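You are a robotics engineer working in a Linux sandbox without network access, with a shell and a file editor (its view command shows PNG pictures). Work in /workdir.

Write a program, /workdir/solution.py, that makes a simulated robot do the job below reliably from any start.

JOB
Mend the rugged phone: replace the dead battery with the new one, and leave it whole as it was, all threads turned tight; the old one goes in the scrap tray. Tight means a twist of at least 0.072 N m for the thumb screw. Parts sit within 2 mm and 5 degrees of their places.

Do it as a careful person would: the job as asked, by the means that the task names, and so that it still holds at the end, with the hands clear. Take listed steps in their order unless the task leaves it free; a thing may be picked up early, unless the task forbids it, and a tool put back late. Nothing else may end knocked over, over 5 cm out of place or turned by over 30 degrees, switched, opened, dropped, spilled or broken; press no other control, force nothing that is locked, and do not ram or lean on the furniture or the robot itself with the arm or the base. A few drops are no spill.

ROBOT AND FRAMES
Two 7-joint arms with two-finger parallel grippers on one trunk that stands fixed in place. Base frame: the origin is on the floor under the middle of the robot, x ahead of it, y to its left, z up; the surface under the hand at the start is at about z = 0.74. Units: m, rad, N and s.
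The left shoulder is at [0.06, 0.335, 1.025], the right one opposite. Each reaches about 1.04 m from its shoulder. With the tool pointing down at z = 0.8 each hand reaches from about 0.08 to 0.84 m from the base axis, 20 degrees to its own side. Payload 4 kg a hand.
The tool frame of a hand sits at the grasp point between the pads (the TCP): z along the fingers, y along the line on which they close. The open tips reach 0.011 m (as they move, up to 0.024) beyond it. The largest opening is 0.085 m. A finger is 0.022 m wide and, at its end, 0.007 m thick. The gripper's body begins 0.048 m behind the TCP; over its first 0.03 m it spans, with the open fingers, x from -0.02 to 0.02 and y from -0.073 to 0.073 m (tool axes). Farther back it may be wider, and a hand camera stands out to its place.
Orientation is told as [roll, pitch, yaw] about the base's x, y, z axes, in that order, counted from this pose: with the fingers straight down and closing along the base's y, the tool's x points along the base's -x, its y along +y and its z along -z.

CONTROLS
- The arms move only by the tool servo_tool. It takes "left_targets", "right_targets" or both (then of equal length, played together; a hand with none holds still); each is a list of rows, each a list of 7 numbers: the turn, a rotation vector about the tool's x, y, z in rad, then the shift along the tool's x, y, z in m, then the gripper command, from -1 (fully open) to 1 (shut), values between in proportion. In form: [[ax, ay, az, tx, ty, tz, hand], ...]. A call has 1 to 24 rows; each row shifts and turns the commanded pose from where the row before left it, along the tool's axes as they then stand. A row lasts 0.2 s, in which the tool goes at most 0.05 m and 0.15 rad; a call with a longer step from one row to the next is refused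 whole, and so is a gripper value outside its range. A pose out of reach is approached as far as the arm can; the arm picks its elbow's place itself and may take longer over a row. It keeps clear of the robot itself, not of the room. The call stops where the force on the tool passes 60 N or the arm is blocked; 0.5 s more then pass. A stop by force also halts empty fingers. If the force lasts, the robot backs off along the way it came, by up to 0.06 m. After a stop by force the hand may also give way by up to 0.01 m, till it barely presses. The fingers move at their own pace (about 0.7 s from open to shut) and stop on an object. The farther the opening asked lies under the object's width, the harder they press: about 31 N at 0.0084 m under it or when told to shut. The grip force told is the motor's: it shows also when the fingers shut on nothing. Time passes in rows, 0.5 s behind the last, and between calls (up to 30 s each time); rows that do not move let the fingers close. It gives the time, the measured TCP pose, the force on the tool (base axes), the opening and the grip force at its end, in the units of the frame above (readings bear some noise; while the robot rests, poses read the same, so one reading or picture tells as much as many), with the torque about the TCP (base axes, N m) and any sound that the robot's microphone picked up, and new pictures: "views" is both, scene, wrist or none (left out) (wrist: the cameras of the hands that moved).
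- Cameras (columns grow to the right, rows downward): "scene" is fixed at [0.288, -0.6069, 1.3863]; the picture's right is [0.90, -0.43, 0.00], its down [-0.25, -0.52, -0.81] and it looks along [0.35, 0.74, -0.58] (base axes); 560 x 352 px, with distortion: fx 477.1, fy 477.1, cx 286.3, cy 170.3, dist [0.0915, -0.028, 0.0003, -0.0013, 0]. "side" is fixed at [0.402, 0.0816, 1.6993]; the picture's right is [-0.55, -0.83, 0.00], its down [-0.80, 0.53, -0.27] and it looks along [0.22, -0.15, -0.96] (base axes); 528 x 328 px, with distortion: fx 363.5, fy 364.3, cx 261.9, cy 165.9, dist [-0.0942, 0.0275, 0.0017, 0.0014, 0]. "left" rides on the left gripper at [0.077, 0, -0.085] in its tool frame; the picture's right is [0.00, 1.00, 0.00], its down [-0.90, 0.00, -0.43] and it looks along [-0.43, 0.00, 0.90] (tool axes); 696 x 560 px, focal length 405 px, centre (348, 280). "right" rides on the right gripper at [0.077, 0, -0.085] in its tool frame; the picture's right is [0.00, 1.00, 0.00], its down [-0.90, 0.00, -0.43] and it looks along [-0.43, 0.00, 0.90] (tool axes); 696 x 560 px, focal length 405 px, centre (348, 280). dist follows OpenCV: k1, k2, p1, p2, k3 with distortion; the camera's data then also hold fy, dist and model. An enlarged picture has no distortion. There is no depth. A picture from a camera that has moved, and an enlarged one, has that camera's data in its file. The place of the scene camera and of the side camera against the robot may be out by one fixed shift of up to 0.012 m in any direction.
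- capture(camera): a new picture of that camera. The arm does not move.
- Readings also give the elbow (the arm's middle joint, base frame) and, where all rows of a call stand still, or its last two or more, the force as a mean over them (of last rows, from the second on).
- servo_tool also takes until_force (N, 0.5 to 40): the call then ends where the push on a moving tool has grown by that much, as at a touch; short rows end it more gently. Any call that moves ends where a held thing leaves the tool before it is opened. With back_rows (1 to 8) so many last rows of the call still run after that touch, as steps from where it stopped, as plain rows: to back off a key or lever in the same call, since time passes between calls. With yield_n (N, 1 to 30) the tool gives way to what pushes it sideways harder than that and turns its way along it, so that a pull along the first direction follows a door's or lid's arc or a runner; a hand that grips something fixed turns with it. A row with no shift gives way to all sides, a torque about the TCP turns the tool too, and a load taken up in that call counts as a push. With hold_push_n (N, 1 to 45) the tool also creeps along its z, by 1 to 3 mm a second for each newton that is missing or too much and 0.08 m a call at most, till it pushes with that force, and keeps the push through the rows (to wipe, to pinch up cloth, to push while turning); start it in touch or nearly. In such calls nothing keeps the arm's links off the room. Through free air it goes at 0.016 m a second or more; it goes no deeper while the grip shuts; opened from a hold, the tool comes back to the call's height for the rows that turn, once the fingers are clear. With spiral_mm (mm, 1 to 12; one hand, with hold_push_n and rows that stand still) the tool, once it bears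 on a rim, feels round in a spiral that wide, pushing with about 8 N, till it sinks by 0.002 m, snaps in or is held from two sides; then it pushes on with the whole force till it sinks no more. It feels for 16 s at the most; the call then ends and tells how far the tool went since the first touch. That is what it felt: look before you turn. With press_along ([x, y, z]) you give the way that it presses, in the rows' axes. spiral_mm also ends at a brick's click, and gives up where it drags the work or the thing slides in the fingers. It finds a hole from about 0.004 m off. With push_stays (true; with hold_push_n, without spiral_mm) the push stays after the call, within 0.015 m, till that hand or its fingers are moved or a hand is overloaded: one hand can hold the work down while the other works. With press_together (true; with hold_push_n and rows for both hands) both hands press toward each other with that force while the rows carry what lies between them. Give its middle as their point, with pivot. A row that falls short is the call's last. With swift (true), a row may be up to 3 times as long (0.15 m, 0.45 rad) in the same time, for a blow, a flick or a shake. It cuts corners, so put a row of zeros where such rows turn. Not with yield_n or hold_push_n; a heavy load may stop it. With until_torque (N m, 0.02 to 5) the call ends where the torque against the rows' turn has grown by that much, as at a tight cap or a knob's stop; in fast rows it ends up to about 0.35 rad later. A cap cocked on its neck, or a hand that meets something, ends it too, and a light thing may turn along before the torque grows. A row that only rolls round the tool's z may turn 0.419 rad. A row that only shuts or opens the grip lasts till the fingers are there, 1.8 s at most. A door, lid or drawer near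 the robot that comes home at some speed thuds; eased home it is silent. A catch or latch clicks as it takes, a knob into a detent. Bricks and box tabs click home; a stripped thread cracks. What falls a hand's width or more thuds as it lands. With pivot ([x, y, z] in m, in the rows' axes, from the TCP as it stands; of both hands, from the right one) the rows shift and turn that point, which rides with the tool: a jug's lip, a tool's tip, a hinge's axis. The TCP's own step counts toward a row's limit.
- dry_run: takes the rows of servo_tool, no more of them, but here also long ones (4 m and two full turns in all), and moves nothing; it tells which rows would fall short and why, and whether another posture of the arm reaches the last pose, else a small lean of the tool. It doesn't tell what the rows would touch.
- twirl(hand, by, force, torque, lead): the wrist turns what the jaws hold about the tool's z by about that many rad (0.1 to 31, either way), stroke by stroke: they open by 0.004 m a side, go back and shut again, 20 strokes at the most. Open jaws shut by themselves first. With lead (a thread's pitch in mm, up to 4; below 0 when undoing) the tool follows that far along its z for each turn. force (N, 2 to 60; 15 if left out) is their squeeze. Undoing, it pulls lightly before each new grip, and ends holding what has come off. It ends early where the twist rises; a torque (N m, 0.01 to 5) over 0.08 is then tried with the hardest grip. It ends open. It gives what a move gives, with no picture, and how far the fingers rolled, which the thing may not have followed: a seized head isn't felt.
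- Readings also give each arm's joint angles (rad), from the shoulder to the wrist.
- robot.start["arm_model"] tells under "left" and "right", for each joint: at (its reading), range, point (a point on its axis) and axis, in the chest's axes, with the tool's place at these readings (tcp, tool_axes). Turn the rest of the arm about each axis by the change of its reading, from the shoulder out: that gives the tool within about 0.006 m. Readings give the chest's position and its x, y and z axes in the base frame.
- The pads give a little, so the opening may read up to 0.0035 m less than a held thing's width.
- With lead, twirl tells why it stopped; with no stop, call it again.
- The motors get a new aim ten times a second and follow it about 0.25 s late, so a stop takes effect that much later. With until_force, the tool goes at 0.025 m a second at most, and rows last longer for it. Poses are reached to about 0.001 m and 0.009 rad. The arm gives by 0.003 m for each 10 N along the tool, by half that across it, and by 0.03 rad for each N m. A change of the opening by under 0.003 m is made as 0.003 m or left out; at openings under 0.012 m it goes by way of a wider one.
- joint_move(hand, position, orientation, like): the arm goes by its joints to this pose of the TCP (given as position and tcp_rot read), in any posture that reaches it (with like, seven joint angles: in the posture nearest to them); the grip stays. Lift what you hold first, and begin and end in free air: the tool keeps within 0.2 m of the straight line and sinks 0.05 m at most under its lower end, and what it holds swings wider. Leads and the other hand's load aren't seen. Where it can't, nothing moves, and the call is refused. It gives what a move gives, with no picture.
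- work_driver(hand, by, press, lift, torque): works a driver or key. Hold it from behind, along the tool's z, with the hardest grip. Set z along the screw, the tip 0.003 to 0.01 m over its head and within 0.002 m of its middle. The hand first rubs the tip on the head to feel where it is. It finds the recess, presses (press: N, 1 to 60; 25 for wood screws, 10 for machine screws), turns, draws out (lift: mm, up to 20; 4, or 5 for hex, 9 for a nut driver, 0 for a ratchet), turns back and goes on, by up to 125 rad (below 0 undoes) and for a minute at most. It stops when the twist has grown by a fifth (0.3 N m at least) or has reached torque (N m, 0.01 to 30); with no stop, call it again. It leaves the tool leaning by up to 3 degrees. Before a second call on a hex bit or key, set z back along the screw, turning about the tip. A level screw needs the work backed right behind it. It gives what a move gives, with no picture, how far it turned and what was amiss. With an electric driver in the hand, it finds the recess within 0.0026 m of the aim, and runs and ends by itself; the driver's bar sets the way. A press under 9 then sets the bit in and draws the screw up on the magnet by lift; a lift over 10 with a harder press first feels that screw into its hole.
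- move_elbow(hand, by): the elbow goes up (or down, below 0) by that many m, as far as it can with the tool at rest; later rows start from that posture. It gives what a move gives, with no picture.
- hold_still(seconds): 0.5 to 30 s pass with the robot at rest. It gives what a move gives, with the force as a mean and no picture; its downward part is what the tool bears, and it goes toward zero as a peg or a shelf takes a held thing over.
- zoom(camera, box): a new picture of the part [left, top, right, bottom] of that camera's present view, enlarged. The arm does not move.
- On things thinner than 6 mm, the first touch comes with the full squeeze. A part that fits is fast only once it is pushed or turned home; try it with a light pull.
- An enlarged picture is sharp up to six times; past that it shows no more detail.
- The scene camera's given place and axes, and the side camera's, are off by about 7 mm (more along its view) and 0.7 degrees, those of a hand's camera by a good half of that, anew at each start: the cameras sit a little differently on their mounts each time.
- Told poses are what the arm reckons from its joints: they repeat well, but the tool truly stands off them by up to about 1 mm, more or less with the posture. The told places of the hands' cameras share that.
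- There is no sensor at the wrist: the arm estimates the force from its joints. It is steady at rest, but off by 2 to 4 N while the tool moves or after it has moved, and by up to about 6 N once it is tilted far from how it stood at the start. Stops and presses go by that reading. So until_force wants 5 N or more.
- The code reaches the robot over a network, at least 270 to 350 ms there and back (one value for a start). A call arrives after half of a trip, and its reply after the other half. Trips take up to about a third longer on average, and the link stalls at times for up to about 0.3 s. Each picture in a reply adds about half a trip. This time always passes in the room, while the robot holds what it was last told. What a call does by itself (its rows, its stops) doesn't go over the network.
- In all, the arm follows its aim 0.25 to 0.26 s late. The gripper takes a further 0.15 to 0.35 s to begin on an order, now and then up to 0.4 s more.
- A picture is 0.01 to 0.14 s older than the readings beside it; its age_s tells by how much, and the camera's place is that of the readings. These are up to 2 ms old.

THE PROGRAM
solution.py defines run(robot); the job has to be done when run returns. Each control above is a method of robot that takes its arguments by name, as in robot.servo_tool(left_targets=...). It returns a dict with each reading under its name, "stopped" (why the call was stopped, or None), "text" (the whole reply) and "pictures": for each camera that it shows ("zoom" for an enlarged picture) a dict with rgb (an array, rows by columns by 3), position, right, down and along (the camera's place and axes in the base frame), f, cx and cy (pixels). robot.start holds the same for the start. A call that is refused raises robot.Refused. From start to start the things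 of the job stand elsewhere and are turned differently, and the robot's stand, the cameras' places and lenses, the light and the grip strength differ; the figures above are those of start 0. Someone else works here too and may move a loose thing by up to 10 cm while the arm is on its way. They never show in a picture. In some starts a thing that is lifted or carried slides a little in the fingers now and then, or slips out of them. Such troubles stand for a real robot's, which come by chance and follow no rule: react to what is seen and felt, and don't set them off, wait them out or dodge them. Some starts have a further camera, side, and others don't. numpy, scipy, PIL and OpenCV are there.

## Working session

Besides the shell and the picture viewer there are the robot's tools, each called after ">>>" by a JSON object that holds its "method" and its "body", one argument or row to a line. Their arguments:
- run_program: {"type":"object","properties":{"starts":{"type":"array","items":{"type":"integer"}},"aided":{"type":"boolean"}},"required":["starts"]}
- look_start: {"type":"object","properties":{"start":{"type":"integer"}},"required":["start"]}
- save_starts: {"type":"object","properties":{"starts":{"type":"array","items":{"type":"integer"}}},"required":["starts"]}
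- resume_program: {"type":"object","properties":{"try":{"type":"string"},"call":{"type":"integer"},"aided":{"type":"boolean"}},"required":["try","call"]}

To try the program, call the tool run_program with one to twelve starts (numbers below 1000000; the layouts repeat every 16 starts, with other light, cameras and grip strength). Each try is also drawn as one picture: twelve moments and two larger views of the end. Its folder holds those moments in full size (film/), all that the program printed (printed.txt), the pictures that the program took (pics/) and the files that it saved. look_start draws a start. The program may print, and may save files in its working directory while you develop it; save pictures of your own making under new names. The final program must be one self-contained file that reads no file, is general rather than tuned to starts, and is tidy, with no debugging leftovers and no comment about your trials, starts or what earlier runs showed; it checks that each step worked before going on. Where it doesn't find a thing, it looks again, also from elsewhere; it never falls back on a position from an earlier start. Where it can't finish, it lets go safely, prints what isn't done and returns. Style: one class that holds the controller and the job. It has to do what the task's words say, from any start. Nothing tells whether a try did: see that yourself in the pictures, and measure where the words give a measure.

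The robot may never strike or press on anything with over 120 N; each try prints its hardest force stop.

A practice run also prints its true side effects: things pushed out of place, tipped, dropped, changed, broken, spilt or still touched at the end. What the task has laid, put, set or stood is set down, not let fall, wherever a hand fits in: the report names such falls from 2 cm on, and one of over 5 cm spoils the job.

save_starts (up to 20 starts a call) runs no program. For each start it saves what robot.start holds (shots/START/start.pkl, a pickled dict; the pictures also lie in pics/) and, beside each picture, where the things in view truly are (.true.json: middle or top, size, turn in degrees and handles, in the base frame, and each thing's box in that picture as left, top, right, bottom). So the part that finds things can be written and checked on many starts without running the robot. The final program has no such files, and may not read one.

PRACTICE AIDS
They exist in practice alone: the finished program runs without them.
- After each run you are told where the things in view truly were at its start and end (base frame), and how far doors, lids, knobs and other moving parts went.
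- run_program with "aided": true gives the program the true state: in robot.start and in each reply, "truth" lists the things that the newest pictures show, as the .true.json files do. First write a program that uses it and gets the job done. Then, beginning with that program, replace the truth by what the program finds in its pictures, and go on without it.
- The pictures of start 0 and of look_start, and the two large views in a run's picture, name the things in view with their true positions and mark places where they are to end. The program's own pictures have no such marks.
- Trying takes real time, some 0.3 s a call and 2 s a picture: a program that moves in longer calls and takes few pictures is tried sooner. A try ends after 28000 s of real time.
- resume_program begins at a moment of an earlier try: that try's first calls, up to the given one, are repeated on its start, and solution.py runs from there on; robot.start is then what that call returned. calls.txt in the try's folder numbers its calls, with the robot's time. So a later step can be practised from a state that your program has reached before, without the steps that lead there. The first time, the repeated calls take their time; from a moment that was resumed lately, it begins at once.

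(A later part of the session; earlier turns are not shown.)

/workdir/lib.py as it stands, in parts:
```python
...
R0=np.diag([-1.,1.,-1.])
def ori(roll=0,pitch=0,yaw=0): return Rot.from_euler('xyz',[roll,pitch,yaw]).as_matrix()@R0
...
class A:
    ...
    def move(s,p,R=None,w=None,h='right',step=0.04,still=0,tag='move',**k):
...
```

>>> {"method": "run_program", "body": {
  "starts": [0],
  "aided": true
}}

```text
start 0: the program ran to its end; ended at 77 s after 5 calls; force stops 0; side effects: none; picture: runs/006_start0/film.png
truly, at the start (base frame, m): new battery middle [0.683, -0.166, 0.747], turned -86.0 degrees; back cover middle [0.669, -0.02, 0.769], turned -90.0 degrees; thumb screw middle [0.61, -0.02, 0.775], turned -90.0 degrees; thumb screw middle [0.728, -0.02, 0.775], turned -90.0 degrees; fix scrap top [0.516, -0.033, 0.744], turned -90.0 degrees; scrap tray middle [0.516, -0.033, 0.755], turned -90.0 degrees; rugged phone middle [0.678, -0.02, 0.762], turned -90.0 degrees
truly, at the end (base frame, m): new battery middle [0.683, -0.166, 0.747], turned -86.0 degrees; back cover middle [0.668, -0.02, 0.769], turned -90.0 degrees; thumb screw middle [0.609, -0.02, 0.776], turned -60.0 degrees; thumb screw middle [0.727, -0.02, 0.775], turned -90.0 degrees; fix scrap top [0.516, -0.033, 0.744], turned -90.0 degrees; rugged phone middle [0.677, -0.02, 0.762], turned -90.0 degrees; scrap tray middle [0.516, -0.033, 0.755], turned -90.0 degrees; leaflet middle [0.902, -0.044, 0.873], turned -86.0 degrees
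522] F=[-1.2, -0.3, -0.2] T=[0.08, -0.37, 0.05] w=0.0245 gf=0.0 stop= ['fingers rolled: -13.09', 'strokes: 5']
clock: 76.0
left_position: [0.5166, 0.168, 1.0393]
left_tcp_rot: [0.0, 0.0, 0.0]
left_wrist_force: [-0.1, 0.1, 0.8]
left_mean force: [-0.07, -0.01, 0.73]
left_ft_torque: [0.05, -0.01, 0.03]
left_width: 0.0852
left_gripper_force: 0.1
left_joint angles: [-0.061, 0.517, -0.681, 1.309, 0.319, 1.424, 2.541]
left_elbow: [0.264, 0.3489, 1.3929]
right_position: [0.6093, -0.0202, 0.8015]
right_tcp_rot: [-0.002, -0.005, 0.522]
right_wrist_force: [-1.2, -0.3, -0.2]
right_mean force: [-1.18, -0.4, -0.3]
right_ft_torque: [0.08, -0.37, 0.05]
right_width: 0.0245
right_gripper_force: 0.0
right_joint angles: [0.236, 1.093, -0.695, 1.052, 0.661, 1.192, 2.786]
right_elbow: [0.423, -0.25, 1.222]
chest position: [-0.0001, 0.0001, 1.0248]
chest axes: [[1.0, 0.0, 0.0], [0.0, 1.0, 0.0], [0.0, 0.0, 1.0]]
fingers rolled: -13.09
strokes: 5 ['stopped', 'text', 'clock', 'left_position', 'left_tcp_rot', 'left_wrist_force', 'left_mean force', 'left_ft_torque', 'left_width', 'left_gripper_force', 'left_joint angles', 'left_elbow', 'right_position', 'right_tcp_rot', 'right_wrist_force', 'right_mean force', 'right_ft_torque', 'right_width', 'right_gripper_force', 'right_joint angles', 'right_elbow', 'chest position', 'chest axes', 'fingers rolled', 'strokes', 'truth', 'pictures']
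     {'name': 'new battery', 'centre': [0.683, -0.166, 0.747], 'size': [0.045, 0.054, 0.007], 'yaw': -86.0, 'tilt': 0, 'foot_top_z': [0.744, 0.751]}
     {'name': 'back cover', 'centre': [0.668, -0.02, 0.769], 'size': [0.058, 0.134, 0.011], 'yaw': -90.0, 'tilt': 0, 'foot_top_z': [0.764, 0.775]}
     {'name': 'thumb screw', 'centre': [0.609, -0.02, 0.776], 'size': [0.016, 0.016, 0.018], 'yaw': -60.0, 'tilt': 0, 'foot_top_z': [0.767, 0.785]}
     {'name': 'thumb screw', 'centre': [0.727, -0.02, 0.775], 'size': [0.016, 0.016, 0.018], 'yaw': -90.0, 'tilt': 0, 'foot_top_z': [0.766, 0.784]}
     {'name': 'fix scrap', 'top': [0.516, -0.033, 0.744], 'size': [0.124, 0.104], 'yaw': -90.0}
     {'name': 'rugged phone', 'centre': [0.677, -0.02, 0.762], 'size': [0.078, 0.166, 0.02], 'yaw': -90.0, 'tilt': 0, 'foot_top_z': [0.752, 0.771]}
     {'name': 'scrap tray', 'centre': [0.516, -0.033, 0.755], 'size': [0.13, 0.11, 0.03], 'yaw': -90.0, 'tilt': 0, 'foot_top_z': [0.74, 0.77]}
     {'name': 'leaflet', 'centre': [0.902, -0.044, 0.873], 'size': [0.42, 0.193, 0.265], 'yaw': -86.0, 'tilt': 0, 'foot_top_z': [0.74, 1.005]}
```

```bash
cd /workdir; cat > solution.py <<'E'
import sys; sys.path.insert(0,'/workdir')
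from lib import *
def run(robot):
    a=A(robot)
    a.move([0.61,-0.02,0.85],ori(),w=0.03)
    g=a.g['right']
    c=np.array([0.61,-0.02,0.85])
    def st(d,n=1):
        nonlocal c
        c=c+np.array(d); t=R0.T@np.array(d)
        r=robot.servo_tool(right_targets=[[0,0,0,*map(float,t),g]]+[[0,0,0,0,0,0,g]]*(n-1))
        print(np.round(np.array(d)*1e3,2),'err',np.round((np.array(r['right_position'])-c)*1e3,2),r['right_tcp_rot'],r['right_wrist_force'],r['clock'])
    for i in range(3): st([0,0,0])
    st([0,0,0],5)
    for ax in (0,1):
        for sg in (1,-1):
            for i in range(5):
                d=np.zeros(3); d[ax]=sg*0.0003; st(d)
    for i in range(4): st([0,0,-0.005])
    for i in range(2): st([0,0,0.005])
    for i in range(4): st([0,0,-0.001])
E
```

```text
(no output)
```

>>> {"method": "run_program", "body": {
  "starts": [0],
  "aided": true
}}

```text
start 0: the program ran to its end; ended at 40 s after 35 calls; force stops 0; side effects: none; picture: runs/007_start0/film.png
truly, at the start (base frame, m): new battery middle [0.683, -0.166, 0.747], turned -86.0 degrees; back cover middle [0.669, -0.02, 0.769], turned -90.0 degrees; thumb screw middle [0.61, -0.02, 0.775], turned -90.0 degrees; thumb screw middle [0.728, -0.02, 0.775], turned -90.0 degrees; fix scrap top [0.516, -0.033, 0.744], turned -90.0 degrees; scrap tray middle [0.516, -0.033, 0.755], turned -90.0 degrees; rugged phone middle [0.678, -0.02, 0.762], turned -90.0 degrees
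truly, at the end (base frame, m): new battery middle [0.683, -0.166, 0.747], turned -86.0 degrees; back cover middle [0.669, -0.02, 0.769], turned -90.0 degrees; thumb screw middle [0.61, -0.02, 0.775], turned -90.0 degrees; thumb screw middle [0.728, -0.02, 0.775], turned -90.0 degrees; fix scrap top [0.516, -0.033, 0.744], turned -90.0 degrees; rugged phone middle [0.678, -0.02, 0.762], turned -90.0 degrees; scrap tray middle [0.516, -0.033, 0.755], turned -90.0 degrees; leaflet middle [0.902, -0.044, 0.873], turned -86.0 degrees
, -1.4] 3.7
[0. 0. 0.] err [-0.7  0.6  0.1] [0.002, 0.0, 0.0] [-0.2, -1.0, -1.3] 4.7
[0. 0. 0.] err [-0.7  0.6  0.1] [0.0, 0.0, 0.0] [-0.2, -0.9, -1.4] 5.8
[0. 0. 0.] err [-0.7  0.5  0.1] [0.0, 0.0, 0.0] [-0.3, -1.0, -1.4] 7.6
[0.3 0.  0. ] err [-0.3  0.1  0.2] [0.002, 0.0, 0.0] [-0.9, -0.3, -1.9] 8.6
[0.3 0.  0. ] err [-0.6  0.2  0.1] [0.0, 0.0, 0.0] [-0.9, -0.3, -2.0] 9.7
[0.3 0.  0. ] err [-0.4  0.5  0.1] [0.0, 0.0, 0.0] [-0.9, -0.3, -1.2] 10.8
[0.3 0.  0. ] err [-0.5  0.3  0.5] [0.002, 0.0, 0.0] [-0.9, -0.3, -1.3] 11.8
[0.3 0.  0. ] err [-0.9  0.3  0.4] [0.002, 0.0, 0.0] [-0.8, -0.3, -1.3] 12.9
[-0.3  0.   0. ] err [-0.6  0.3  0.4] [0.0, 0.0, 0.0] [-0.8, -0.3, -1.3] 13.9
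[-0.3  0.   0. ] err [-0.3  0.3  0.4] [0.0, 0.0, 0.0] [-0.9, -0.2, -1.3] 14.9
[-0.3  0.   0. ] err [0.  0.3 0.4] [0.0, 0.0, 0.0] [-0.9, -0.3, -1.3] 16.0
[-0.3  0.   0. ] err [0.3 0.3 0.4] [0.002, 0.0, 0.0] [-1.0, -0.3, -1.3] 17.1
[-0.3  0.   0. ] err [-0.5  0.9  0.4] [0.0, 0.0, 0.0] [-1.3, 0.0, -1.1] 18.2
[0.  0.3 0. ] err [-0.4  0.5  0.5] [0.002, 0.0, 0.0] [-1.4, 0.0, -1.2] 19.2
[0.  0.3 0. ] err [-0.4  0.2  0.5] [0.0, 0.0, 0.0] [-1.4, 0.0, -1.1] 20.3
[0.  0.3 0. ] err [0.2 0.9 0.6] [0.002, 0.0, 0.0] [-1.8, -0.6, -1.1] 21.4
[0.  0.3 0. ] err [0.1 0.4 0.4] [0.0, 0.0, 0.0] [-1.8, -0.6, -1.1] 22.4
[0.  0.3 0. ] err [0.1 0.1 0.4] [0.002, 0.0, 0.0] [-1.7, -0.6, -1.2] 23.5
[ 0.  -0.3  0. ] err [0.1 0.4 0.4] [0.002, 0.0, 0.0] [-1.9, -0.6, -1.2] 24.5
[ 0.  -0.3  0. ] err [0.1 0.7 0.4] [0.0, 0.0, 0.0] [-1.7, -0.5, -1.3] 25.6
[ 0.  -0.3  0. ] err [-0.1  0.9  0.3] [0.0, 0.0, 0.0] [-1.4, -0.6, -0.7] 26.7
[ 0.  -0.3  0. ] err [-0.4  0.6  0.5] [0.0, 0.0, 0.0] [-1.6, -0.3, -0.3] 27.8
[ 0.  -0.3  0. ] err [-0.4  0.9  0.4] [0.0, 0.0, 0.0] [-1.7, -0.4, -0.3] 28.9
[ 0.  0. -5.] err [-0.3  1.4  0.8] [0.002, 0.0, 0.0] [-1.1, -0.6, -0.3] 29.9
[ 0.  0. -5.] err [-0.4  0.1  0.2] [0.0, 0.0, 0.0] [-0.5, 0.3, -0.5] 30.9
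[ 0.  0. -5.] err [-0.2  0.4  0.3] [0.0, 0.0, 0.0] [-1.2, 0.4, -1.1] 32.0
[ 0.  0. -5.] err [-0.3  0.7  0.3] [0.002, 0.0, 0.0] [-0.7, -0.5, -0.4] 33.1
[0. 0. 5.] err [-0.1  0.3  0.5] [0.002, -0.002, 0.0] [-2.1, -0.5, -0.6] 34.2
[0. 0. 5.] err [-0.3  0.5  0.4] [0.002, 0.0, 0.0] [-1.4, -0.5, -1.9] 35.2
[ 0.  0. -1.] err [-0.1  0.4  0.1] [0.0, 0.0, 0.0] [-1.1, -0.4, -1.1] 36.3
[ 0.  0. -1.] err [-0.1  0.6  0.3] [0.0, 0.0, 0.0] [-0.8, -0.8, -1.1] 37.4
[ 0.  0. -1.] err [-0.2  0.6  0.3] [0.0, 0.0, 0.0] [-0.6, -0.6, -1.1] 38.4
[ 0.  0. -1.] err [-0.3  0.5  0.4] [0.0, 0.0, 0.0] [-0.8, -0.6, -1.5] 39.5
```

```bash
cat /workdir/runs/007_start0/printed.txt
```

```text
[1] move t=2.6 p=[0.6094, -0.0187, 0.8504] rot=[-0.002, 0.002, 0.0] F=[-1.6, -1.0, -0.3] T=[0.19, -0.52, 0.16] w=0.0305 gf=0.1 stop= []
[0. 0. 0.] err [-0.7  0.5  0.1] [0.002, 0.0, 0.0] [-0.2, -1.0, -1.4] 3.7
[0. 0. 0.] err [-0.7  0.6  0.1] [0.002, 0.0, 0.0] [-0.2, -1.0, -1.3] 4.7
[0. 0. 0.] err [-0.7  0.6  0.1] [0.0, 0.0, 0.0] [-0.2, -0.9, -1.4] 5.8
[0. 0. 0.] err [-0.7  0.5  0.1] [0.0, 0.0, 0.0] [-0.3, -1.0, -1.4] 7.6
[0.3 0.  0. ] err [-0.3  0.1  0.2] [0.002, 0.0, 0.0] [-0.9, -0.3, -1.9] 8.6
[0.3 0.  0. ] err [-0.6  0.2  0.1] [0.0, 0.0, 0.0] [-0.9, -0.3, -2.0] 9.7
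[0.3 0.  0. ] err [-0.4  0.5  0.1] [0.0, 0.0, 0.0] [-0.9, -0.3, -1.2] 10.8
[0.3 0.  0. ] err [-0.5  0.3  0.5] [0.002, 0.0, 0.0] [-0.9, -0.3, -1.3] 11.8
[0.3 0.  0. ] err [-0.9  0.3  0.4] [0.002, 0.0, 0.0] [-0.8, -0.3, -1.3] 12.9
[-0.3  0.   0. ] err [-0.6  0.3  0.4] [0.0, 0.0, 0.0] [-0.8, -0.3, -1.3] 13.9
[-0.3  0.   0. ] err [-0.3  0.3  0.4] [0.0, 0.0, 0.0] [-0.9, -0.2, -1.3] 14.9
[-0.3  0.   0. ] err [0.  0.3 0.4] [0.0, 0.0, 0.0] [-0.9, -0.3, -1.3] 16.0
[-0.3  0.   0. ] err [0.3 0.3 0.4] [0.002, 0.0, 0.0] [-1.0, -0.3, -1.3] 17.1
[-0.3  0.   0. ] err [-0.5  0.9  0.4] [0.0, 0.0, 0.0] [-1.3, 0.0, -1.1] 18.2
[0.  0.3 0. ] err [-0.4  0.5  0.5] [0.002, 0.0, 0.0] [-1.4, 0.0, -1.2] 19.2
[0.  0.3 0. ] err [-0.4  0.2  0.5] [0.0, 0.0, 0.0] [-1.4, 0.0, -1.1] 20.3
[0.  0.3 0. ] err [0.2 0.9 0.6] [0.002, 0.0, 0.0] [-1.8, -0.6, -1.1] 21.4
[0.  0.3 0. ] err [0.1 0.4 0.4] [0.0, 0.0, 0.0] [-1.8, -0.6, -1.1] 22.4
[0.  0.3 0. ] err [0.1 0.1 0.4] [0.002, 0.0, 0.0] [-1.7, -0.6, -1.2] 23.5
[ 0.  -0.3  0. ] err [0.1 0.4 0.4] [0.002, 0.0, 0.0] [-1.9, -0.6, -1.2] 24.5
[ 0.  -0.3  0. ] err [0.1 0.7 0.4] [0.0, 0.0, 0.0] [-1.7, -0.5, -1.3] 25.6
[ 0.  -0.3  0. ] err [-0.1  0.9  0.3] [0.0, 0.0, 0.0] [-1.4, -0.6, -0.7] 26.7
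[ 0.  -0.3  0. ] err [-0.4  0.6  0.5] [0.0, 0.0, 0.0] [-1.6, -0.3, -0.3] 27.8
[ 0.  -0.3  0. ] err [-0.4  0.9  0.4] [0.0, 0.0, 0.0] [-1.7, -0.4, -0.3] 28.9
[ 0.  0. -5.] err [-0.3  1.4  0.8] [0.002, 0.0, 0.0] [-1.1, -0.6, -0.3] 29.9
[ 0.  0. -5.] err [-0.4  0.1  0.2] [0.0, 0.0, 0.0] [-0.5, 0.3, -0.5] 30.9
[ 0.  0. -5.] err [-0.2  0.4  0.3] [0.0, 0.0, 0.0] [-1.2, 0.4, -1.1] 32.0
[ 0.  0. -5.] err [-0.3  0.7  0.3] [0.002, 0.0, 0.0] [-0.7, -0.5, -0.4] 33.1
[0. 0. 5.] err [-0.1  0.3  0.5] [0.002, -0.002, 0.0] [-2.1, -0.5, -0.6] 34.2
[0. 0. 5.] err [-0.3  0.5  0.4] [0.002, 0.0, 0.0] [-1.4, -0.5, -1.9] 35.2
[ 0.  0. -1.] err [-0.1  0.4  0.1] [0.0, 0.0, 0.0] [-1.1, -0.4, -1.1] 36.3
[ 0.  0. -1.] err [-0.1  0.6  0.3] [0.0, 0.0, 0.0] [-0.8, -0.8, -1.1] 37.4
[ 0.  0. -1.] err [-0.2  0.6  0.3] [0.0, 0.0, 0.0] [-0.6, -0.6, -1.1] 38.4
[ 0.  0. -1.] err [-0.3  0.5  0.4] [0.0, 0.0, 0.0] [-0.8, -0.6, -1.5] 39.5
```

```bash
cd /workdir; cat > lib.py <<'E'
import numpy as np, cv2, pickle, json
from scipy.spatial.transform import Rotation as Rot
np.set_printoptions(precision=4,suppress=True,linewidth=160)
R0=np.diag([-1.,1.,-1.])
def ori(roll=0,pitch=0,yaw=0): return Rot.from_euler('xyz',[roll,pitch,yaw]).as_matrix()@R0
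def g_of(w): return float(np.clip(1-2*w/0.085,-1,1))
def ext(w): return float(np.interp(w,[0,.008,.016,.03,.045,.055,.065,.075,.085],[.0238,.024,.0241,.0233,.0214,.0197,.0174,.0144,.0107]))
class A:
    def __init__(s,robot,g=None):
        s.r=robot; s.last=robot.start; s.n=0
        s.g={h:g_of(s.last[h+'_width']) for h in('left','right')} if 'left_width' in s.last else {}
        if g is not None: s.g['right']=g
        s.c={h:s.pose(h) for h in('left','right')}
        s.truth(s.last)
    def pose(s,h='right'):
        return np.array(s.last[h+'_position']), ori(*s.last[h+'_tcp_rot'])
    def log(s,tag,h='right'):
        r=s.last
        extra=[l[:150] for l in r["text"].split("\n") if not l.startswith(("left_","right_","chest","clock","stopped","right joints","left joints"))]
        print(f"[{s.n}] {tag} t={r['clock']} p={r[h+'_position']} r={r[h+'_tcp_rot']} F={r[h+'_wrist_force']} T={r[h+'_ft_torque']} w={r[h+'_width']} gf={r[h+'_gripper_force']} {(r['stopped'] or '')[:75]}",extra or '')
    def call(s,name,h='right',tag='',**k):
        r=getattr(s.r,name)(**k); s.n+=1
        if 'right_position' in r and name not in('capture','zoom'):
            s.last=r; s.log(tag or name,h)
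        s.truth(r)
        return r
    def send(s,rows,h='right',tag='',**k):
        while rows:
            part,rows=rows[:24],rows[24:]
            r=s.call('servo_tool',h,tag,**{h+'_targets':part},**k)
            p,R=s.c[h]
            for row in part:
                p=p+R@np.array(row[3:6]); R=R@Rot.from_rotvec(row[:3]).as_matrix()
            s.c[h]=(p,R)
            if r['stopped'] or 'hold_push_n' in k or 'yield_n' in k:
                s.c[h]=s.pose(h)
            if r['stopped']: break
        return r
    def rows(s,p0,R0_,p1,R1,g,step=0.04,rstep=0.14):
        rv=Rot.from_matrix(R0_.T@R1).as_rotvec()
        n=max(1,int(np.ceil(max(np.linalg.norm(p1-p0)/step,np.linalg.norm(rv)/rstep))))
        out=[];R=R0_
        for i in range(n):
            d=R.T@((p1-p0)/n)
            out.append([*map(float,rv/n),*map(float,d),g])
            R=R@Rot.from_rotvec(rv/n).as_matrix()
        return out
    def move(s,p,R=None,w=None,h='right',step=0.04,still=0,tag='move',**k):
        p0,Rc=s.c[h]
        if R is None: R=Rc
        if w is not None: s.g[h]=g_of(w)
        rows=s.rows(p0,Rc,np.array(p,float),R,s.g[h],step)+[[0,0,0,0,0,0,s.g[h]]]*still
        return s.send(rows,h,tag,**k)
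    def settle(s,p,R=None,h='right',tol=0.0003,n=3,**k):
        s.move(p,R,h=h,**k)
        for i in range(n):
            e=np.array(p)-s.pose(h)[0]
            if np.linalg.norm(e[:2])<tol: break
            s.move(s.c[h][0]+e*0.8,h=h,tag='trim')
    def rel(s,d,**k):
        return s.move(s.c[k.get('h','right')][0]+np.array(d),**k)
    def roll(s,by,lead=0,h='right',step=0.41,**k):
        n=int(np.ceil(abs(by)/step))
        return s.send([[0,0,by/n,0,0,lead*by/n/(2*np.pi),s.g[h]]]*n,h,f'roll {by}',**k)
    def grip(s,w,h='right',**k):
        s.g[h]=g_of(w)
        return s.send([[0,0,0,0,0,0,s.g[h]]],h,f'grip {w}',**k)
    def cap(s,c='right'):
        r=s.call('capture',camera=c); return r['pictures'][c]
    def zoom(s,box,c='right'):
        r=s.call('zoom',camera=c,box=[int(b) for b in box]); return r['pictures']['zoom']
    def truth(s,r):
        if r.get('truth'): s.tr=r['truth']
    def ptruth(s,*names):
        for t in s.tr:
            if names and not any(n in t['name'] for n in names): continue
            if t['name'] in('leaflet','fix scrap','scrap tray') and not names: continue
            print('    ',*[v for k,v in t.items() if k!='box'])
def proj(pic,P):
    d=np.asarray(P,float)-pic['position']
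    z=d@np.array(pic['along'])
    return np.stack([pic['cx']+pic['f']*(d@np.array(pic['right']))/z,pic['cy']+pic['f']*(d@np.array(pic['down']))/z],-1)
def back(pic,uv,z):
    uv=np.asarray(uv,float)
    d=np.array(pic['along'])+np.multiply.outer((uv[...,0]-pic['cx'])/pic['f'],pic['right'])+np.multiply.outer((uv[...,1]-pic['cy'])/pic['f'],pic['down'])
    return np.array(pic['position'])+d*((z-pic['position'][2])/d[...,2])[...,None]
def load(path):
    j=json.load(open(path[:-4]+'.json')); j['rgb']=cv2.imread(path)[...,::-1].copy()
    for k in('position','right','down','along'): j[k]=np.array(j[k])
    return j
E
cat > solution.py <<'E'
import sys; sys.path.insert(0,'/workdir')
from lib import *
def run(robot):
    a=A(robot)
    a.move([0.61,-0.02,0.85],ori(),w=0.026)
    a.settle([0.61,-0.02,0.7995])
    a.roll(3.14)
    for i in range(9):
        a.grip(0.010)
        a.roll(-3.14,lead=0.0007)
        a.rel([0,0,0.0015])
        a.cap(); a.ptruth('screw','phone')
        a.rel([0,0,-0.0015])
        a.grip(0.026)
        a.roll(3.14)
E
```

```text
(no output)
```

>>> {"method": "run_program", "body": {
  "starts": [0],
  "aided": true
}}

```text
start 0: the program ran to its end; ended at 120 s after 69 calls; force stops 0; side effects: none; picture: runs/008_start0/film.png
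truly, at the start (base frame, m): new battery middle [0.683, -0.166, 0.747], turned -86.0 degrees; back cover middle [0.669, -0.02, 0.769], turned -90.0 degrees; thumb screw middle [0.61, -0.02, 0.775], turned -90.0 degrees; thumb screw middle [0.728, -0.02, 0.775], turned -90.0 degrees; fix scrap top [0.516, -0.033, 0.744], turned -90.0 degrees; scrap tray middle [0.516, -0.033, 0.755], turned -90.0 degrees; rugged phone middle [0.678, -0.02, 0.762], turned -90.0 degrees
truly, at the end (base frame, m): new battery middle [0.683, -0.166, 0.747], turned -86.0 degrees; back cover middle [0.668, -0.02, 0.769], turned -90.0 degrees; thumb screw middle [0.609, -0.02, 0.778], turned 75.0 degrees; thumb screw middle [0.727, -0.02, 0.775], turned -90.0 degrees; fix scrap top [0.516, -0.033, 0.744], turned -90.0 degrees; rugged phone middle [0.677, -0.02, 0.762], turned -90.0 degrees; scrap tray middle [0.516, -0.033, 0.755], turned -90.0 degrees; leaflet middle [0.902, -0.044, 0.873], turned -86.0 degrees
 t=91.2 p=[0.6092, -0.0203, 0.7994] r=[0.0, -0.002, 0.002] F=[0.2, -1.0, 0.6] T=[0.07, -0.22, -0.02] w=0.0151 gf=16.6  
[54] grip 0.026 t=92.7 p=[0.6092, -0.0203, 0.7994] r=[0.0, -0.002, 0.002] F=[0.0, -0.5, 0.6] T=[0.1, -0.19, -0.01] w=0.0259 gf=0.1  
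[55] roll 3.14 t=95.8 p=[0.6096, -0.0197, 0.7995] r=[-0.002, 0.0, 3.142] F=[0.0, 0.6, -0.5] T=[-0.05, -0.06, 0.05] w=0.0259 gf=0.0  
[56] grip 0.01 t=97.5 p=[0.6095, -0.02, 0.7992] r=[0.0, 0.0, 3.142] F=[-0.3, 0.6, -0.5] T=[-0.11, -0.16, 0.03] w=0.0151 gf=16.4  
[57] roll -3.14 t=100.6 p=[0.6093, -0.0205, 0.7994] r=[0.002, 0.0, 0.003] F=[-3.6, -2.2, 0.6] T=[0.21, -0.32, -0.08] w=0.0149 gf=16.5  
[58] move t=101.7 p=[0.6094, -0.0196, 0.7995] r=[0.002, -0.002, 0.002] F=[-1.6, -0.4, -2.2] T=[0.04, -0.52, -0.15] w=0.0149 gf=16.3  
     thumb screw [0.61, -0.02, 0.778] [0.016, 0.016, 0.018] -105.0 0 [0.769, 0.787]
     thumb screw [0.728, -0.02, 0.775] [0.016, 0.016, 0.018] -90.0 0 [0.766, 0.784]
     rugged phone [0.678, -0.02, 0.762] [0.078, 0.166, 0.02] -90.0 0 [0.752, 0.772]
[60] move t=103.3 p=[0.6095, -0.0199, 0.7995] r=[0.002, -0.002, 0.0] F=[-2.0, -0.9, -0.1] T=[0.13, -0.48, -0.09] w=0.0149 gf=16.6  
[61] grip 0.026 t=104.7 p=[0.6096, -0.0199, 0.7996] r=[0.002, -0.002, 0.0] F=[-1.8, -0.7, 0.0] T=[0.12, -0.48, -0.09] w=0.0259 gf=0.0  
[62] roll 3.14 t=107.9 p=[0.6096, -0.0204, 0.7994] r=[-0.002, 0.002, -3.141] F=[-1.7, 0.2, 0.6] T=[0.14, -0.42, 0.1] w=0.0259 gf=0.0  
[63] grip 0.01 t=109.7 p=[0.6094, -0.0206, 0.7992] r=[-0.004, 0.002, -3.141] F=[-1.6, 0.1, 0.1] T=[0.12, -0.54, 0.04] w=0.0151 gf=16.8  
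[64] roll -3.14 t=112.9 p=[0.6098, -0.0204, 0.7994] r=[0.002, -0.004, 0.0] F=[-2.4, 0.2, -0.3] T=[-0.05, -0.32, 0.09] w=0.0149 gf=17.0  
[65] move t=114.0 p=[0.6095, -0.0204, 0.7995] r=[0.002, -0.004, -0.004] F=[0.4, 0.1, -2.8] T=[0.03, -0.33, 0.05] w=0.0149 gf=16.8  
     thumb screw [0.609, -0.02, 0.778] [0.016, 0.016, 0.018] 75.0 0 [0.769, 0.787]
     thumb screw [0.727, -0.02, 0.775] [0.016, 0.016, 0.018] -90.0 0 [0.766, 0.784]
     rugged phone [0.677, -0.02, 0.762] [0.078, 0.166, 0.02] -90.0 0 [0.752, 0.772]
[67] move t=115.5 p=[0.6095, -0.0203, 0.7994] r=[0.002, -0.004, -0.004] F=[-0.7, -0.4, -0.6] T=[0.0, -0.32, 0.04] w=0.0149 gf=16.2  
[68] grip 0.026 t=117.0 p=[0.6095, -0.0202, 0.7995] r=[0.002, -0.004, -0.004] F=[-1.4, 0.2, -0.6] T=[0.03, -0.31, 0.04] w=0.0259 gf=0.0  
[69] roll 3.14 t=120.1 p=[0.61, -0.0196, 0.7992] r=[-0.002, 0.0, 3.14] F=[-1.0, -0.8, 0.2] T=[0.07, -0.24, 0.14] w=0.0259 gf=0.0
```

```bash
cat /workdir/runs/008_start0/printed.txt
```

```text
[1] move t=2.6 p=[0.6095, -0.0191, 0.8497] r=[0.0, 0.0, 0.0] F=[-0.7, -0.7, -1.1] T=[0.24, -0.48, 0.08] w=0.0264 gf=0.0  
[2] move t=3.8 p=[0.6101, -0.0193, 0.7999] r=[0.002, -0.002, 0.0] F=[-0.8, 0.0, -1.1] T=[0.01, -0.25, -0.01] w=0.0264 gf=0.1  
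[3] trim t=4.9 p=[0.6097, -0.0196, 0.7996] r=[0.002, -0.002, 0.0] F=[-0.8, 0.1, -1.5] T=[0.01, -0.21, -0.03] w=0.0264 gf=0.0  
[4] trim t=5.9 p=[0.6106, -0.0204, 0.7999] r=[0.002, -0.004, 0.0] F=[0.4, -0.6, -1.7] T=[0.06, -0.15, 0.0] w=0.0264 gf=0.2  
[5] trim t=7.0 p=[0.6092, -0.0198, 0.7992] r=[0.002, -0.002, 0.0] F=[-0.9, -1.0, -1.7] T=[0.28, -0.2, -0.01] w=0.0264 gf=0.1  
[6] roll 3.14 t=10.5 p=[0.6095, -0.02, 0.7989] r=[-0.002, -0.002, 3.14] F=[-1.7, -0.2, 0.1] T=[0.13, -0.42, 0.02] w=0.0264 gf=0.1  
[7] grip 0.01 t=11.9 p=[0.6097, -0.02, 0.7991] r=[-0.002, -0.002, -3.14] F=[-1.0, 0.4, 0.3] T=[-0.01, -0.25, 0.0] w=0.0156 gf=18.2  
[8] roll -3.14 t=15.2 p=[0.6097, -0.02, 0.7994] r=[0.005, 0.002, -0.002] F=[-0.7, 0.5, -0.3] T=[-0.12, -0.15, 0.06] w=0.0156 gf=18.0  
[9] move t=16.3 p=[0.6097, -0.0201, 0.7994] r=[0.005, 0.002, -0.004] F=[0.1, 0.8, -3.0] T=[-0.09, -0.18, 0.07] w=0.0156 gf=17.8  
     thumb screw [0.61, -0.02, 0.776] [0.016, 0.016, 0.018] 88.0 0 [0.766, 0.785]
     thumb screw [0.728, -0.02, 0.775] [0.016, 0.016, 0.018] -90.0 0 [0.766, 0.784]
     rugged phone [0.678, -0.02, 0.762] [0.078, 0.166, 0.02] -90.0 0 [0.752, 0.772]
[11] move t=17.9 p=[0.6096, -0.0199, 0.7994] r=[0.004, 0.0, -0.004] F=[-1.9, -0.7, 0.5] T=[0.08, -0.26, 0.06] w=0.0156 gf=18.1  
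[12] grip 0.026 t=19.3 p=[0.6096, -0.0199, 0.7994] r=[0.004, 0.0, -0.004] F=[-0.8, -0.2, -0.6] T=[0.06, -0.24, 0.07] w=0.0264 gf=0.0  
[13] roll 3.14 t=22.5 p=[0.6091, -0.0194, 0.7995] r=[-0.002, -0.002, 3.139] F=[-1.0, -0.8, -0.2] T=[0.21, -0.29, 0.01] w=0.0264 gf=0.0  
[14] grip 0.01 t=24.1 p=[0.6094, -0.0201, 0.7991] r=[-0.002, -0.002, -3.14] F=[-2.4, -1.2, -0.8] T=[0.3, -0.58, -0.05] w=0.0156 gf=17.8  
[15] roll -3.14 t=27.3 p=[0.61, -0.0203, 0.7995] r=[0.002, -0.003, -0.002] F=[-2.2, 0.9, -0.1] T=[-0.2, -0.36, 0.11] w=0.0156 gf=17.8  
[16] move t=28.3 p=[0.6093, -0.02, 0.7995] r=[0.002, -0.003, -0.005] F=[-1.4, 0.9, -2.8] T=[-0.09, -0.43, 0.06] w=0.0156 gf=18.1  
     thumb screw [0.609, -0.02, 0.776] [0.016, 0.016, 0.018] -93.0 0 [0.767, 0.785]
     thumb screw [0.727, -0.02, 0.775] [0.016, 0.016, 0.018] -90.0 0 [0.766, 0.784]
     rugged phone [0.677, -0.02, 0.762] [0.078, 0.166, 0.02] -90.0 0 [0.752, 0.772]
[18] move t=29.9 p=[0.6091, -0.0198, 0.7993] r=[0.002, -0.002, -0.005] F=[-3.1, 0.0, 0.2] T=[0.01, -0.41, 0.17] w=0.0156 gf=17.8  
[19] grip 0.026 t=31.4 p=[0.6091, -0.0198, 0.7992] r=[0.002, -0.002, 0.003] F=[-2.2, 1.0, -1.4] T=[-0.09, -0.38, 0.13] w=0.0264 gf=0.0  
[20] roll 3.14 t=34.5 p=[0.6093, -0.0193, 0.7995] r=[-0.003, 0.002, 3.141] F=[-0.9, 0.2, -1.5] T=[0.02, -0.11, 0.05] w=0.0264 gf=0.1  
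[21] grip 0.01 t=35.9 p=[0.6095, -0.0199, 0.7992] r=[-0.003, 0.002, -3.138] F=[-0.7, 0.6, -2.0] T=[-0.04, -0.13, 0.1] w=0.0156 gf=16.1  
[22] roll -3.14 t=39.1 p=[0.6099, -0.02, 0.7994] r=[0.002, -0.003, 0.002] F=[-2.3, 0.2, -0.5] T=[0.03, -0.3, -0.02] w=0.0156 gf=18.7  
[23] move t=40.1 p=[0.61, -0.0199, 0.7996] r=[0.002, -0.002, -0.002] F=[-1.0, 0.4, -2.5] T=[0.06, -0.27, -0.02] w=0.0156 gf=18.6  
     thumb screw [0.61, -0.02, 0.776] [0.016, 0.016, 0.018] 86.0 0 [0.767, 0.785]
     thumb screw [0.728, -0.02, 0.775] [0.016, 0.016, 0.018] -90.0 0 [0.766, 0.784]
     rugged phone [0.678, -0.02, 0.762] [0.078, 0.166, 0.02] -90.0 0 [0.752, 0.772]
[25] move t=41.9 p=[0.6098, -0.0198, 0.7994] r=[0.002, -0.004, -0.002] F=[-1.1, 0.3, -1.1] T=[-0.06, -0.04, 0.01] w=0.0156 gf=17.9  
[26] grip 0.026 t=43.3 p=[0.6099, -0.0198, 0.7995] r=[0.002, -0.004, -0.002] F=[-0.6, 0.4, -1.1] T=[-0.05, 0.01, 0.0] w=0.0264 gf=0.0  
[27] roll 3.14 t=46.5 p=[0.6096, -0.0201, 0.7996] r=[-0.002, 0.002, 3.136] F=[-1.6, 0.2, -0.5] T=[-0.01, -0.24, -0.1] w=0.0264 gf=0.0  
[28] grip 0.01 t=48.0 p=[0.6095, -0.0201, 0.7994] r=[-0.002, 0.002, 3.14] F=[-0.7, 0.3, 0.1] T=[0.04, -0.19, -0.06] w=0.0156 gf=15.8  
[29] roll -3.14 t=51.6 p=[0.6102, -0.02, 0.7995] r=[0.002, -0.005, -0.005] F=[0.8, -1.4, 0.3] T=[0.14, -0.27, -0.11] w=0.0156 gf=18.5  
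[30] move t=52.8 p=[0.6096, -0.0199, 0.7995] r=[0.002, -0.005, -0.005] F=[0.7, -1.3, -1.3] T=[0.26, -0.32, -0.07] w=0.0156 gf=18.2  
     thumb screw [0.609, -0.02, 0.776] [0.016, 0.016, 0.018] -96.0 0 [0.767, 0.785]
     thumb screw [0.727, -0.02, 0.775] [0.016, 0.016, 0.018] -90.0 0 [0.766, 0.784]
     rugged phone [0.677, -0.02, 0.762] [0.078, 0.166, 0.02] -90.0 0 [0.752, 0.772]
[32] move t=54.4 p=[0.6096, -0.0198, 0.7995] r=[0.002, -0.005, -0.005] F=[-0.8, -1.4, 0.2] T=[0.29, -0.24, -0.03] w=0.0156 gf=17.9  
[33] grip 0.026 t=56.1 p=[0.609, -0.0204, 0.7987] r=[0.002, -0.003, 0.003] F=[-1.7, -0.6, 0.5] T=[0.21, -0.28, -0.08] w=0.0264 gf=0.0  
[34] roll 3.14 t=59.2 p=[0.6095, -0.0194, 0.7993] r=[-0.003, 0.002, 3.138] F=[-0.3, -1.0, -0.3] T=[0.18, -0.08, 0.06] w=0.0264 gf=0.1  
[35] grip 0.01 t=60.8 p=[0.6092, -0.0198, 0.799] r=[-0.003, 0.0, -3.141] F=[-0.9, -0.2, -0.7] T=[0.02, -0.32, 0.04] w=0.0156 gf=16.6  
[36] roll -3.14 t=64.4 p=[0.6096, -0.0203, 0.7993] r=[0.004, 0.0, -0.002] F=[-2.0, -1.1, -0.5] T=[0.11, -0.55, 0.14] w=0.0156 gf=18.2  
[37] move t=65.5 p=[0.609, -0.02, 0.7993] r=[0.004, 0.0, -0.002] F=[0.1, -1.3, -2.3] T=[0.33, -0.37, 0.23] w=0.0156 gf=17.9  
     thumb screw [0.609, -0.02, 0.777] [0.016, 0.016, 0.018] 82.0 0 [0.768, 0.786]
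     thumb screw [0.727, -0.02, 0.775] [0.016, 0.016, 0.018] -90.0 0 [0.766, 0.784]
     rugged phone [0.677, -0.02, 0.762] [0.078, 0.166, 0.02] -90.0 0 [0.752, 0.772]
[39] move t=67.1 p=[0.609, -0.0198, 0.7993] r=[0.004, 0.0, -0.002] F=[-1.5, -1.1, -1.0] T=[0.32, -0.33, 0.17] w=0.0156 gf=18.3  
[40] grip 0.026 t=68.6 p=[0.609, -0.0198, 0.7994] r=[0.004, 0.0, -0.002] F=[-1.3, -1.2, -1.1] T=[0.34, -0.31, 0.17] w=0.0264 gf=0.0  
[41] roll 3.14 t=71.7 p=[0.6092, -0.0194, 0.7991] r=[-0.002, 0.0, -3.14] F=[-1.4, -0.4, -0.1] T=[0.09, -0.3, 0.08] w=0.0264 gf=0.0  
[42] grip 0.01 t=73.1 p=[0.6091, -0.0198, 0.7991] r=[0.0, 0.002, -3.142] F=[-1.4, -0.4, -0.3] T=[-0.05, -0.33, -0.08] w=0.0156 gf=16.5  
[43] roll -3.14 t=76.3 p=[0.6099, -0.0207, 0.799] r=[0.004, -0.004, -0.004] F=[0.0, -0.6, -0.2] T=[0.17, -0.4, 0.03] w=0.0151 gf=16.3  
[44] move t=77.3 p=[0.6091, -0.0203, 0.7994] r=[0.004, -0.005, -0.004] F=[0.6, -1.0, -1.9] T=[0.17, -0.42, -0.04] w=0.0151 gf=15.7  
     thumb screw [0.609, -0.02, 0.777] [0.016, 0.016, 0.018] -102.0 0 [0.768, 0.786]
     thumb screw [0.727, -0.02, 0.775] [0.016, 0.016, 0.018] -90.0 0 [0.766, 0.784]
     rugged phone [0.677, -0.02, 0.762] [0.078, 0.166, 0.02] -90.0 0 [0.752, 0.772]
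[46] move t=78.8 p=[0.6093, -0.02, 0.799] r=[0.004, -0.005, -0.004] F=[0.0, -0.3, -0.2] T=[0.16, -0.32, 0.02] w=0.0151 gf=15.8  
[47] grip 0.026 t=80.2 p=[0.6094, -0.0199, 0.799] r=[-0.004, -0.002, -0.003] F=[-0.4, 0.3, -0.9] T=[0.02, -0.21, 0.21] w=0.0264 gf=0.1  
[48] roll 3.14 t=83.3 p=[0.6093, -0.0198, 0.7993] r=[0.002, -0.002, -3.142] F=[-0.9, 0.4, -1.3] T=[-0.03, -0.06, -0.14] w=0.0264 gf=0.0  
[49] grip 0.01 t=85.4 p=[0.6096, -0.0199, 0.7989] r=[0.002, -0.002, -3.14] F=[-0.7, 0.5, 0.0] T=[-0.22, -0.27, -0.07] w=0.0151 gf=15.9  
[50] roll -3.14 t=88.5 p=[0.6097, -0.0205, 0.7993] r=[0.0, -0.002, 0.004] F=[-0.6, -0.7, 0.4] T=[0.01, -0.22, 0.12] w=0.0151 gf=16.8  
[51] move t=89.6 p=[0.6092, -0.0204, 0.7994] r=[0.0, -0.002, 0.002] F=[1.2, -0.7, -1.8] T=[0.06, -0.24, 0.0] w=0.0151 gf=16.3  
     thumb screw [0.609, -0.02, 0.777] [0.016, 0.016, 0.018] 76.0 0 [0.768, 0.786]
     thumb screw [0.727, -0.02, 0.775] [0.016, 0.016, 0.018] -90.0 0 [0.766, 0.784]
     rugged phone [0.677, -0.02, 0.762] [0.078, 0.166, 0.02] -90.0 0 [0.752, 0.772]
[53] move t=91.2 p=[0.6092, -0.0203, 0.7994] r=[0.0, -0.002, 0.002] F=[0.2, -1.0, 0.6] T=[0.07, -0.22, -0.02] w=0.0151 gf=16.6  
[54] grip 0.026 t=92.7 p=[0.6092, -0.0203, 0.7994] r=[0.0, -0.002, 0.002] F=[0.0, -0.5, 0.6] T=[0.1, -0.19, -0.01] w=0.0259 gf=0.1  
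[55] roll 3.14 t=95.8 p=[0.6096, -0.0197, 0.7995] r=[-0.002, 0.0, 3.142] F=[0.0, 0.6, -0.5] T=[-0.05, -0.06, 0.05] w=0.0259 gf=0.0  
[56] grip 0.01 t=97.5 p=[0.6095, -0.02, 0.7992] r=[0.0, 0.0, 3.142] F=[-0.3, 0.6, -0.5] T=[-0.11, -0.16, 0.03] w=0.0151 gf=16.4  
[57] roll -3.14 t=100.6 p=[0.6093, -0.0205, 0.7994] r=[0.002, 0.0, 0.003] F=[-3.6, -2.2, 0.6] T=[0.21, -0.32, -0.08] w=0.0149 gf=16.5  
[58] move t=101.7 p=[0.6094, -0.0196, 0.7995] r=[0.002, -0.002, 0.002] F=[-1.6, -0.4, -2.2] T=[0.04, -0.52, -0.15] w=0.0149 gf=16.3  
     thumb screw [0.61, -0.02, 0.778] [0.016, 0.016, 0.018] -105.0 0 [0.769, 0.787]
     thumb screw [0.728, -0.02, 0.775] [0.016, 0.016, 0.018] -90.0 0 [0.766, 0.784]
     rugged phone [0.678, -0.02, 0.762] [0.078, 0.166, 0.02] -90.0 0 [0.752, 0.772]
[60] move t=103.3 p=[0.6095, -0.0199, 0.7995] r=[0.002, -0.002, 0.0] F=[-2.0, -0.9, -0.1] T=[0.13, -0.48, -0.09] w=0.0149 gf=16.6  
[61] grip 0.026 t=104.7 p=[0.6096, -0.0199, 0.7996] r=[0.002, -0.002, 0.0] F=[-1.8, -0.7, 0.0] T=[0.12, -0.48, -0.09] w=0.0259 gf=0.0  
[62] roll 3.14 t=107.9 p=[0.6096, -0.0204, 0.7994] r=[-0.002, 0.002, -3.141] F=[-1.7, 0.2, 0.6] T=[0.14, -0.42, 0.1] w=0.0259 gf=0.0  
[63] grip 0.01 t=109.7 p=[0.6094, -0.0206, 0.7992] r=[-0.004, 0.002, -3.141] F=[-1.6, 0.1, 0.1] T=[0.12, -0.54, 0.04] w=0.0151 gf=16.8  
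[64] roll -3.14 t=112.9 p=[0.6098, -0.0204, 0.7994] r=[0.002, -0.004, 0.0] F=[-2.4, 0.2, -0.3] T=[-0.05, -0.32, 0.09] w=0.0149 gf=17.0  
[65] move t=114.0 p=[0.6095, -0.0204, 0.7995] r=[0.002, -0.004, -0.004] F=[0.4, 0.1, -2.8] T=[0.03, -0.33, 0.05] w=0.0149 gf=16.8  
     thumb screw [0.609, -0.02, 0.778] [0.016, 0.016, 0.018] 75.0 0 [0.769, 0.787]
     thumb screw [0.727, -0.02, 0.775] [0.016, 0.016, 0.018] -90.0 0 [0.766, 0.784]
     rugged phone [0.677, -0.02, 0.762] [0.078, 0.166, 0.02] -90.0 0 [0.752, 0.772]
[67] move t=115.5 p=[0.6095, -0.0203, 0.7994] r=[0.002, -0.004, -0.004] F=[-0.7, -0.4, -0.6] T=[0.0, -0.32, 0.04] w=0.0149 gf=16.2  
[68] grip 0.026 t=117.0 p=[0.6095, -0.0202, 0.7995] r=[0.002, -0.004, -0.004] F=[-1.4, 0.2, -0.6] T=[0.03, -0.31, 0.04] w=0.0259 gf=0.0  
[69] roll 3.14 t=120.1 p=[0.61, -0.0196, 0.7992] r=[-0.002, 0.0, 3.14] F=[-1.0, -0.8, 0.2] T=[0.07, -0.24, 0.14] w=0.0259 gf=0.0  
```

```bash
cd /workdir; cat > solution.py <<'E'
import sys; sys.path.insert(0,'/workdir')
from lib import *
def run(robot):
    a=A(robot)
    a.rel([0,0,0.002])
    for i in range(6):
        a.grip(0.010)
        a.roll(-3.14,lead=0.0007)
        z=a.pose()[0][2]
        a.rel([0,0,0.003])
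        a.cap(); a.ptruth('screw','phone')
        if a.pose()[0][2]-z>0.002: break
        a.rel([0,0,-0.003])
        a.grip(0.026)
        a.roll(3.14)
    a.rel([0,0,0.03]); a.cap(); a.ptruth()
E
```

```text
(no output)
```

>>> {"method": "resume_program", "body": {
  "try": "runs/008_start0",
  "call": 69,
  "aided": true
}}

```text
start 0: the program ran to its end; ended at 143 s after 14 calls; force stops 0; side effects: fix screw0 is still touched; picture: runs/009_start0/film.png
truly, at the start (base frame, m): new battery middle [0.683, -0.166, 0.747], turned -86.0 degrees; back cover middle [0.669, -0.02, 0.769], turned -90.0 degrees; thumb screw middle [0.61, -0.02, 0.775], turned -90.0 degrees; thumb screw middle [0.728, -0.02, 0.775], turned -90.0 degrees; fix scrap top [0.516, -0.033, 0.744], turned -90.0 degrees; scrap tray middle [0.516, -0.033, 0.755], turned -90.0 degrees; rugged phone middle [0.678, -0.02, 0.762], turned -90.0 degrees
truly, at the end (base frame, m): new battery middle [0.683, -0.166, 0.747], turned -86.0 degrees; back cover middle [0.668, -0.02, 0.769], turned -90.0 degrees; thumb screw middle [0.61, -0.02, 0.812], turned 75.0 degrees; thumb screw middle [0.727, -0.02, 0.775], turned -90.0 degrees; fix scrap top [0.516, -0.033, 0.744], turned -90.0 degrees; rugged phone middle [0.677, -0.02, 0.762], turned -90.0 degrees; scrap tray middle [0.516, -0.033, 0.755], turned -90.0 degrees; leaflet middle [0.902, -0.044, 0.873], turned -86.0 degrees
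[1] move t=121.1 p=[0.6097, -0.0203, 0.8011] r=[-0.002, 0.0, -3.14] F=[-1.0, -0.4, -0.6] T=[0.0, -0.3, 0.05] w=0.0259 gf=0.1  
[2] grip 0.01 t=123.1 p=[0.6097, -0.0202, 0.801] r=[-0.002, 0.0, -3.14] F=[-0.9, -0.5, -0.5] T=[0.0, -0.28, 0.05] w=0.0151 gf=16.9  
[3] roll -3.14 t=127.0 p=[0.609, -0.0202, 0.8014] r=[0.002, -0.003, 0.002] F=[1.2, -0.1, -0.5] T=[-0.04, -0.27, 0.15] w=0.0151 gf=16.6  
[4] move t=128.0 p=[0.6089, -0.0202, 0.8014] r=[0.002, -0.003, 0.0] F=[3.4, 0.7, -4.8] T=[-0.02, -0.34, 0.16] w=0.0151 gf=16.2  
     thumb screw [0.609, -0.02, 0.778] [0.016, 0.016, 0.018] -105.0 0 [0.769, 0.787]
     thumb screw [0.727, -0.02, 0.775] [0.016, 0.016, 0.018] -90.0 0 [0.766, 0.784]
     rugged phone [0.677, -0.02, 0.762] [0.078, 0.166, 0.02] -90.0 0 [0.752, 0.772]
[6] move t=129.6 p=[0.6089, -0.0202, 0.8014] r=[0.002, -0.003, 0.0] F=[2.1, -0.2, -0.3] T=[-0.04, -0.29, 0.16] w=0.0151 gf=16.0  
[7] grip 0.026 t=131.8 p=[0.6094, -0.0202, 0.8013] r=[0.002, -0.003, 0.0] F=[-1.4, 0.5, -0.7] T=[-0.11, -0.43, 0.03] w=0.0264 gf=0.1  
[8] roll 3.14 t=134.9 p=[0.6097, -0.0202, 0.801] r=[-0.002, 0.0, 3.138] F=[-1.3, -1.5, -0.4] T=[0.17, -0.4, 0.05] w=0.0264 gf=0.0  
[9] grip 0.01 t=136.3 p=[0.6095, -0.02, 0.8005] r=[-0.004, 0.0, -3.142] F=[-1.1, -0.5, -0.1] T=[0.19, -0.34, 0.13] w=0.0149 gf=16.2  
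[10] roll -3.14 t=139.6 p=[0.6093, -0.0205, 0.8009] r=[0.003, -0.002, 0.004] F=[-3.8, -1.3, -0.8] T=[0.21, -0.58, -0.06] w=0.0149 gf=16.2  
[11] move t=140.6 p=[0.6097, -0.0206, 0.8038] r=[0.003, -0.004, 0.002] F=[-2.7, -1.8, -1.0] T=[0.4, -0.66, -0.12] w=0.0149 gf=16.3  
     thumb screw [0.61, -0.02, 0.782] [0.016, 0.016, 0.018] 75.0 0 [0.773, 0.791]
     thumb screw [0.727, -0.02, 0.775] [0.016, 0.016, 0.018] -90.0 0 [0.766, 0.784]
     rugged phone [0.677, -0.02, 0.762] [0.078, 0.166, 0.02] -90.0 0 [0.752, 0.771]
[13] move t=142.1 p=[0.6097, -0.0207, 0.834] r=[0.003, -0.002, 0.002] F=[-1.0, -0.6, -0.7] T=[0.11, -0.32, 0.07] w=0.0149 gf=16.3  
     new battery [0.683, -0.166, 0.747] [0.045, 0.054, 0.007] -86.0 0 [0.744, 0.751]
     back cover [0.668, -0.02, 0.769] [0.058, 0.134, 0.011] -90.0 0 [0.764, 0.775]
     thumb screw [0.61, -0.02, 0.812] [0.016, 0.016, 0.018] 75.0 0 [0.803, 0.821]
     thumb screw [0.727, -0.02, 0.775] [0.016, 0.016, 0.018] -90.0 0 [0.766, 0.784]
     rugged phone [0.677, -0.02, 0.762] [0.078, 0.166, 0.02] -90.0 0 [0.752, 0.771]
```

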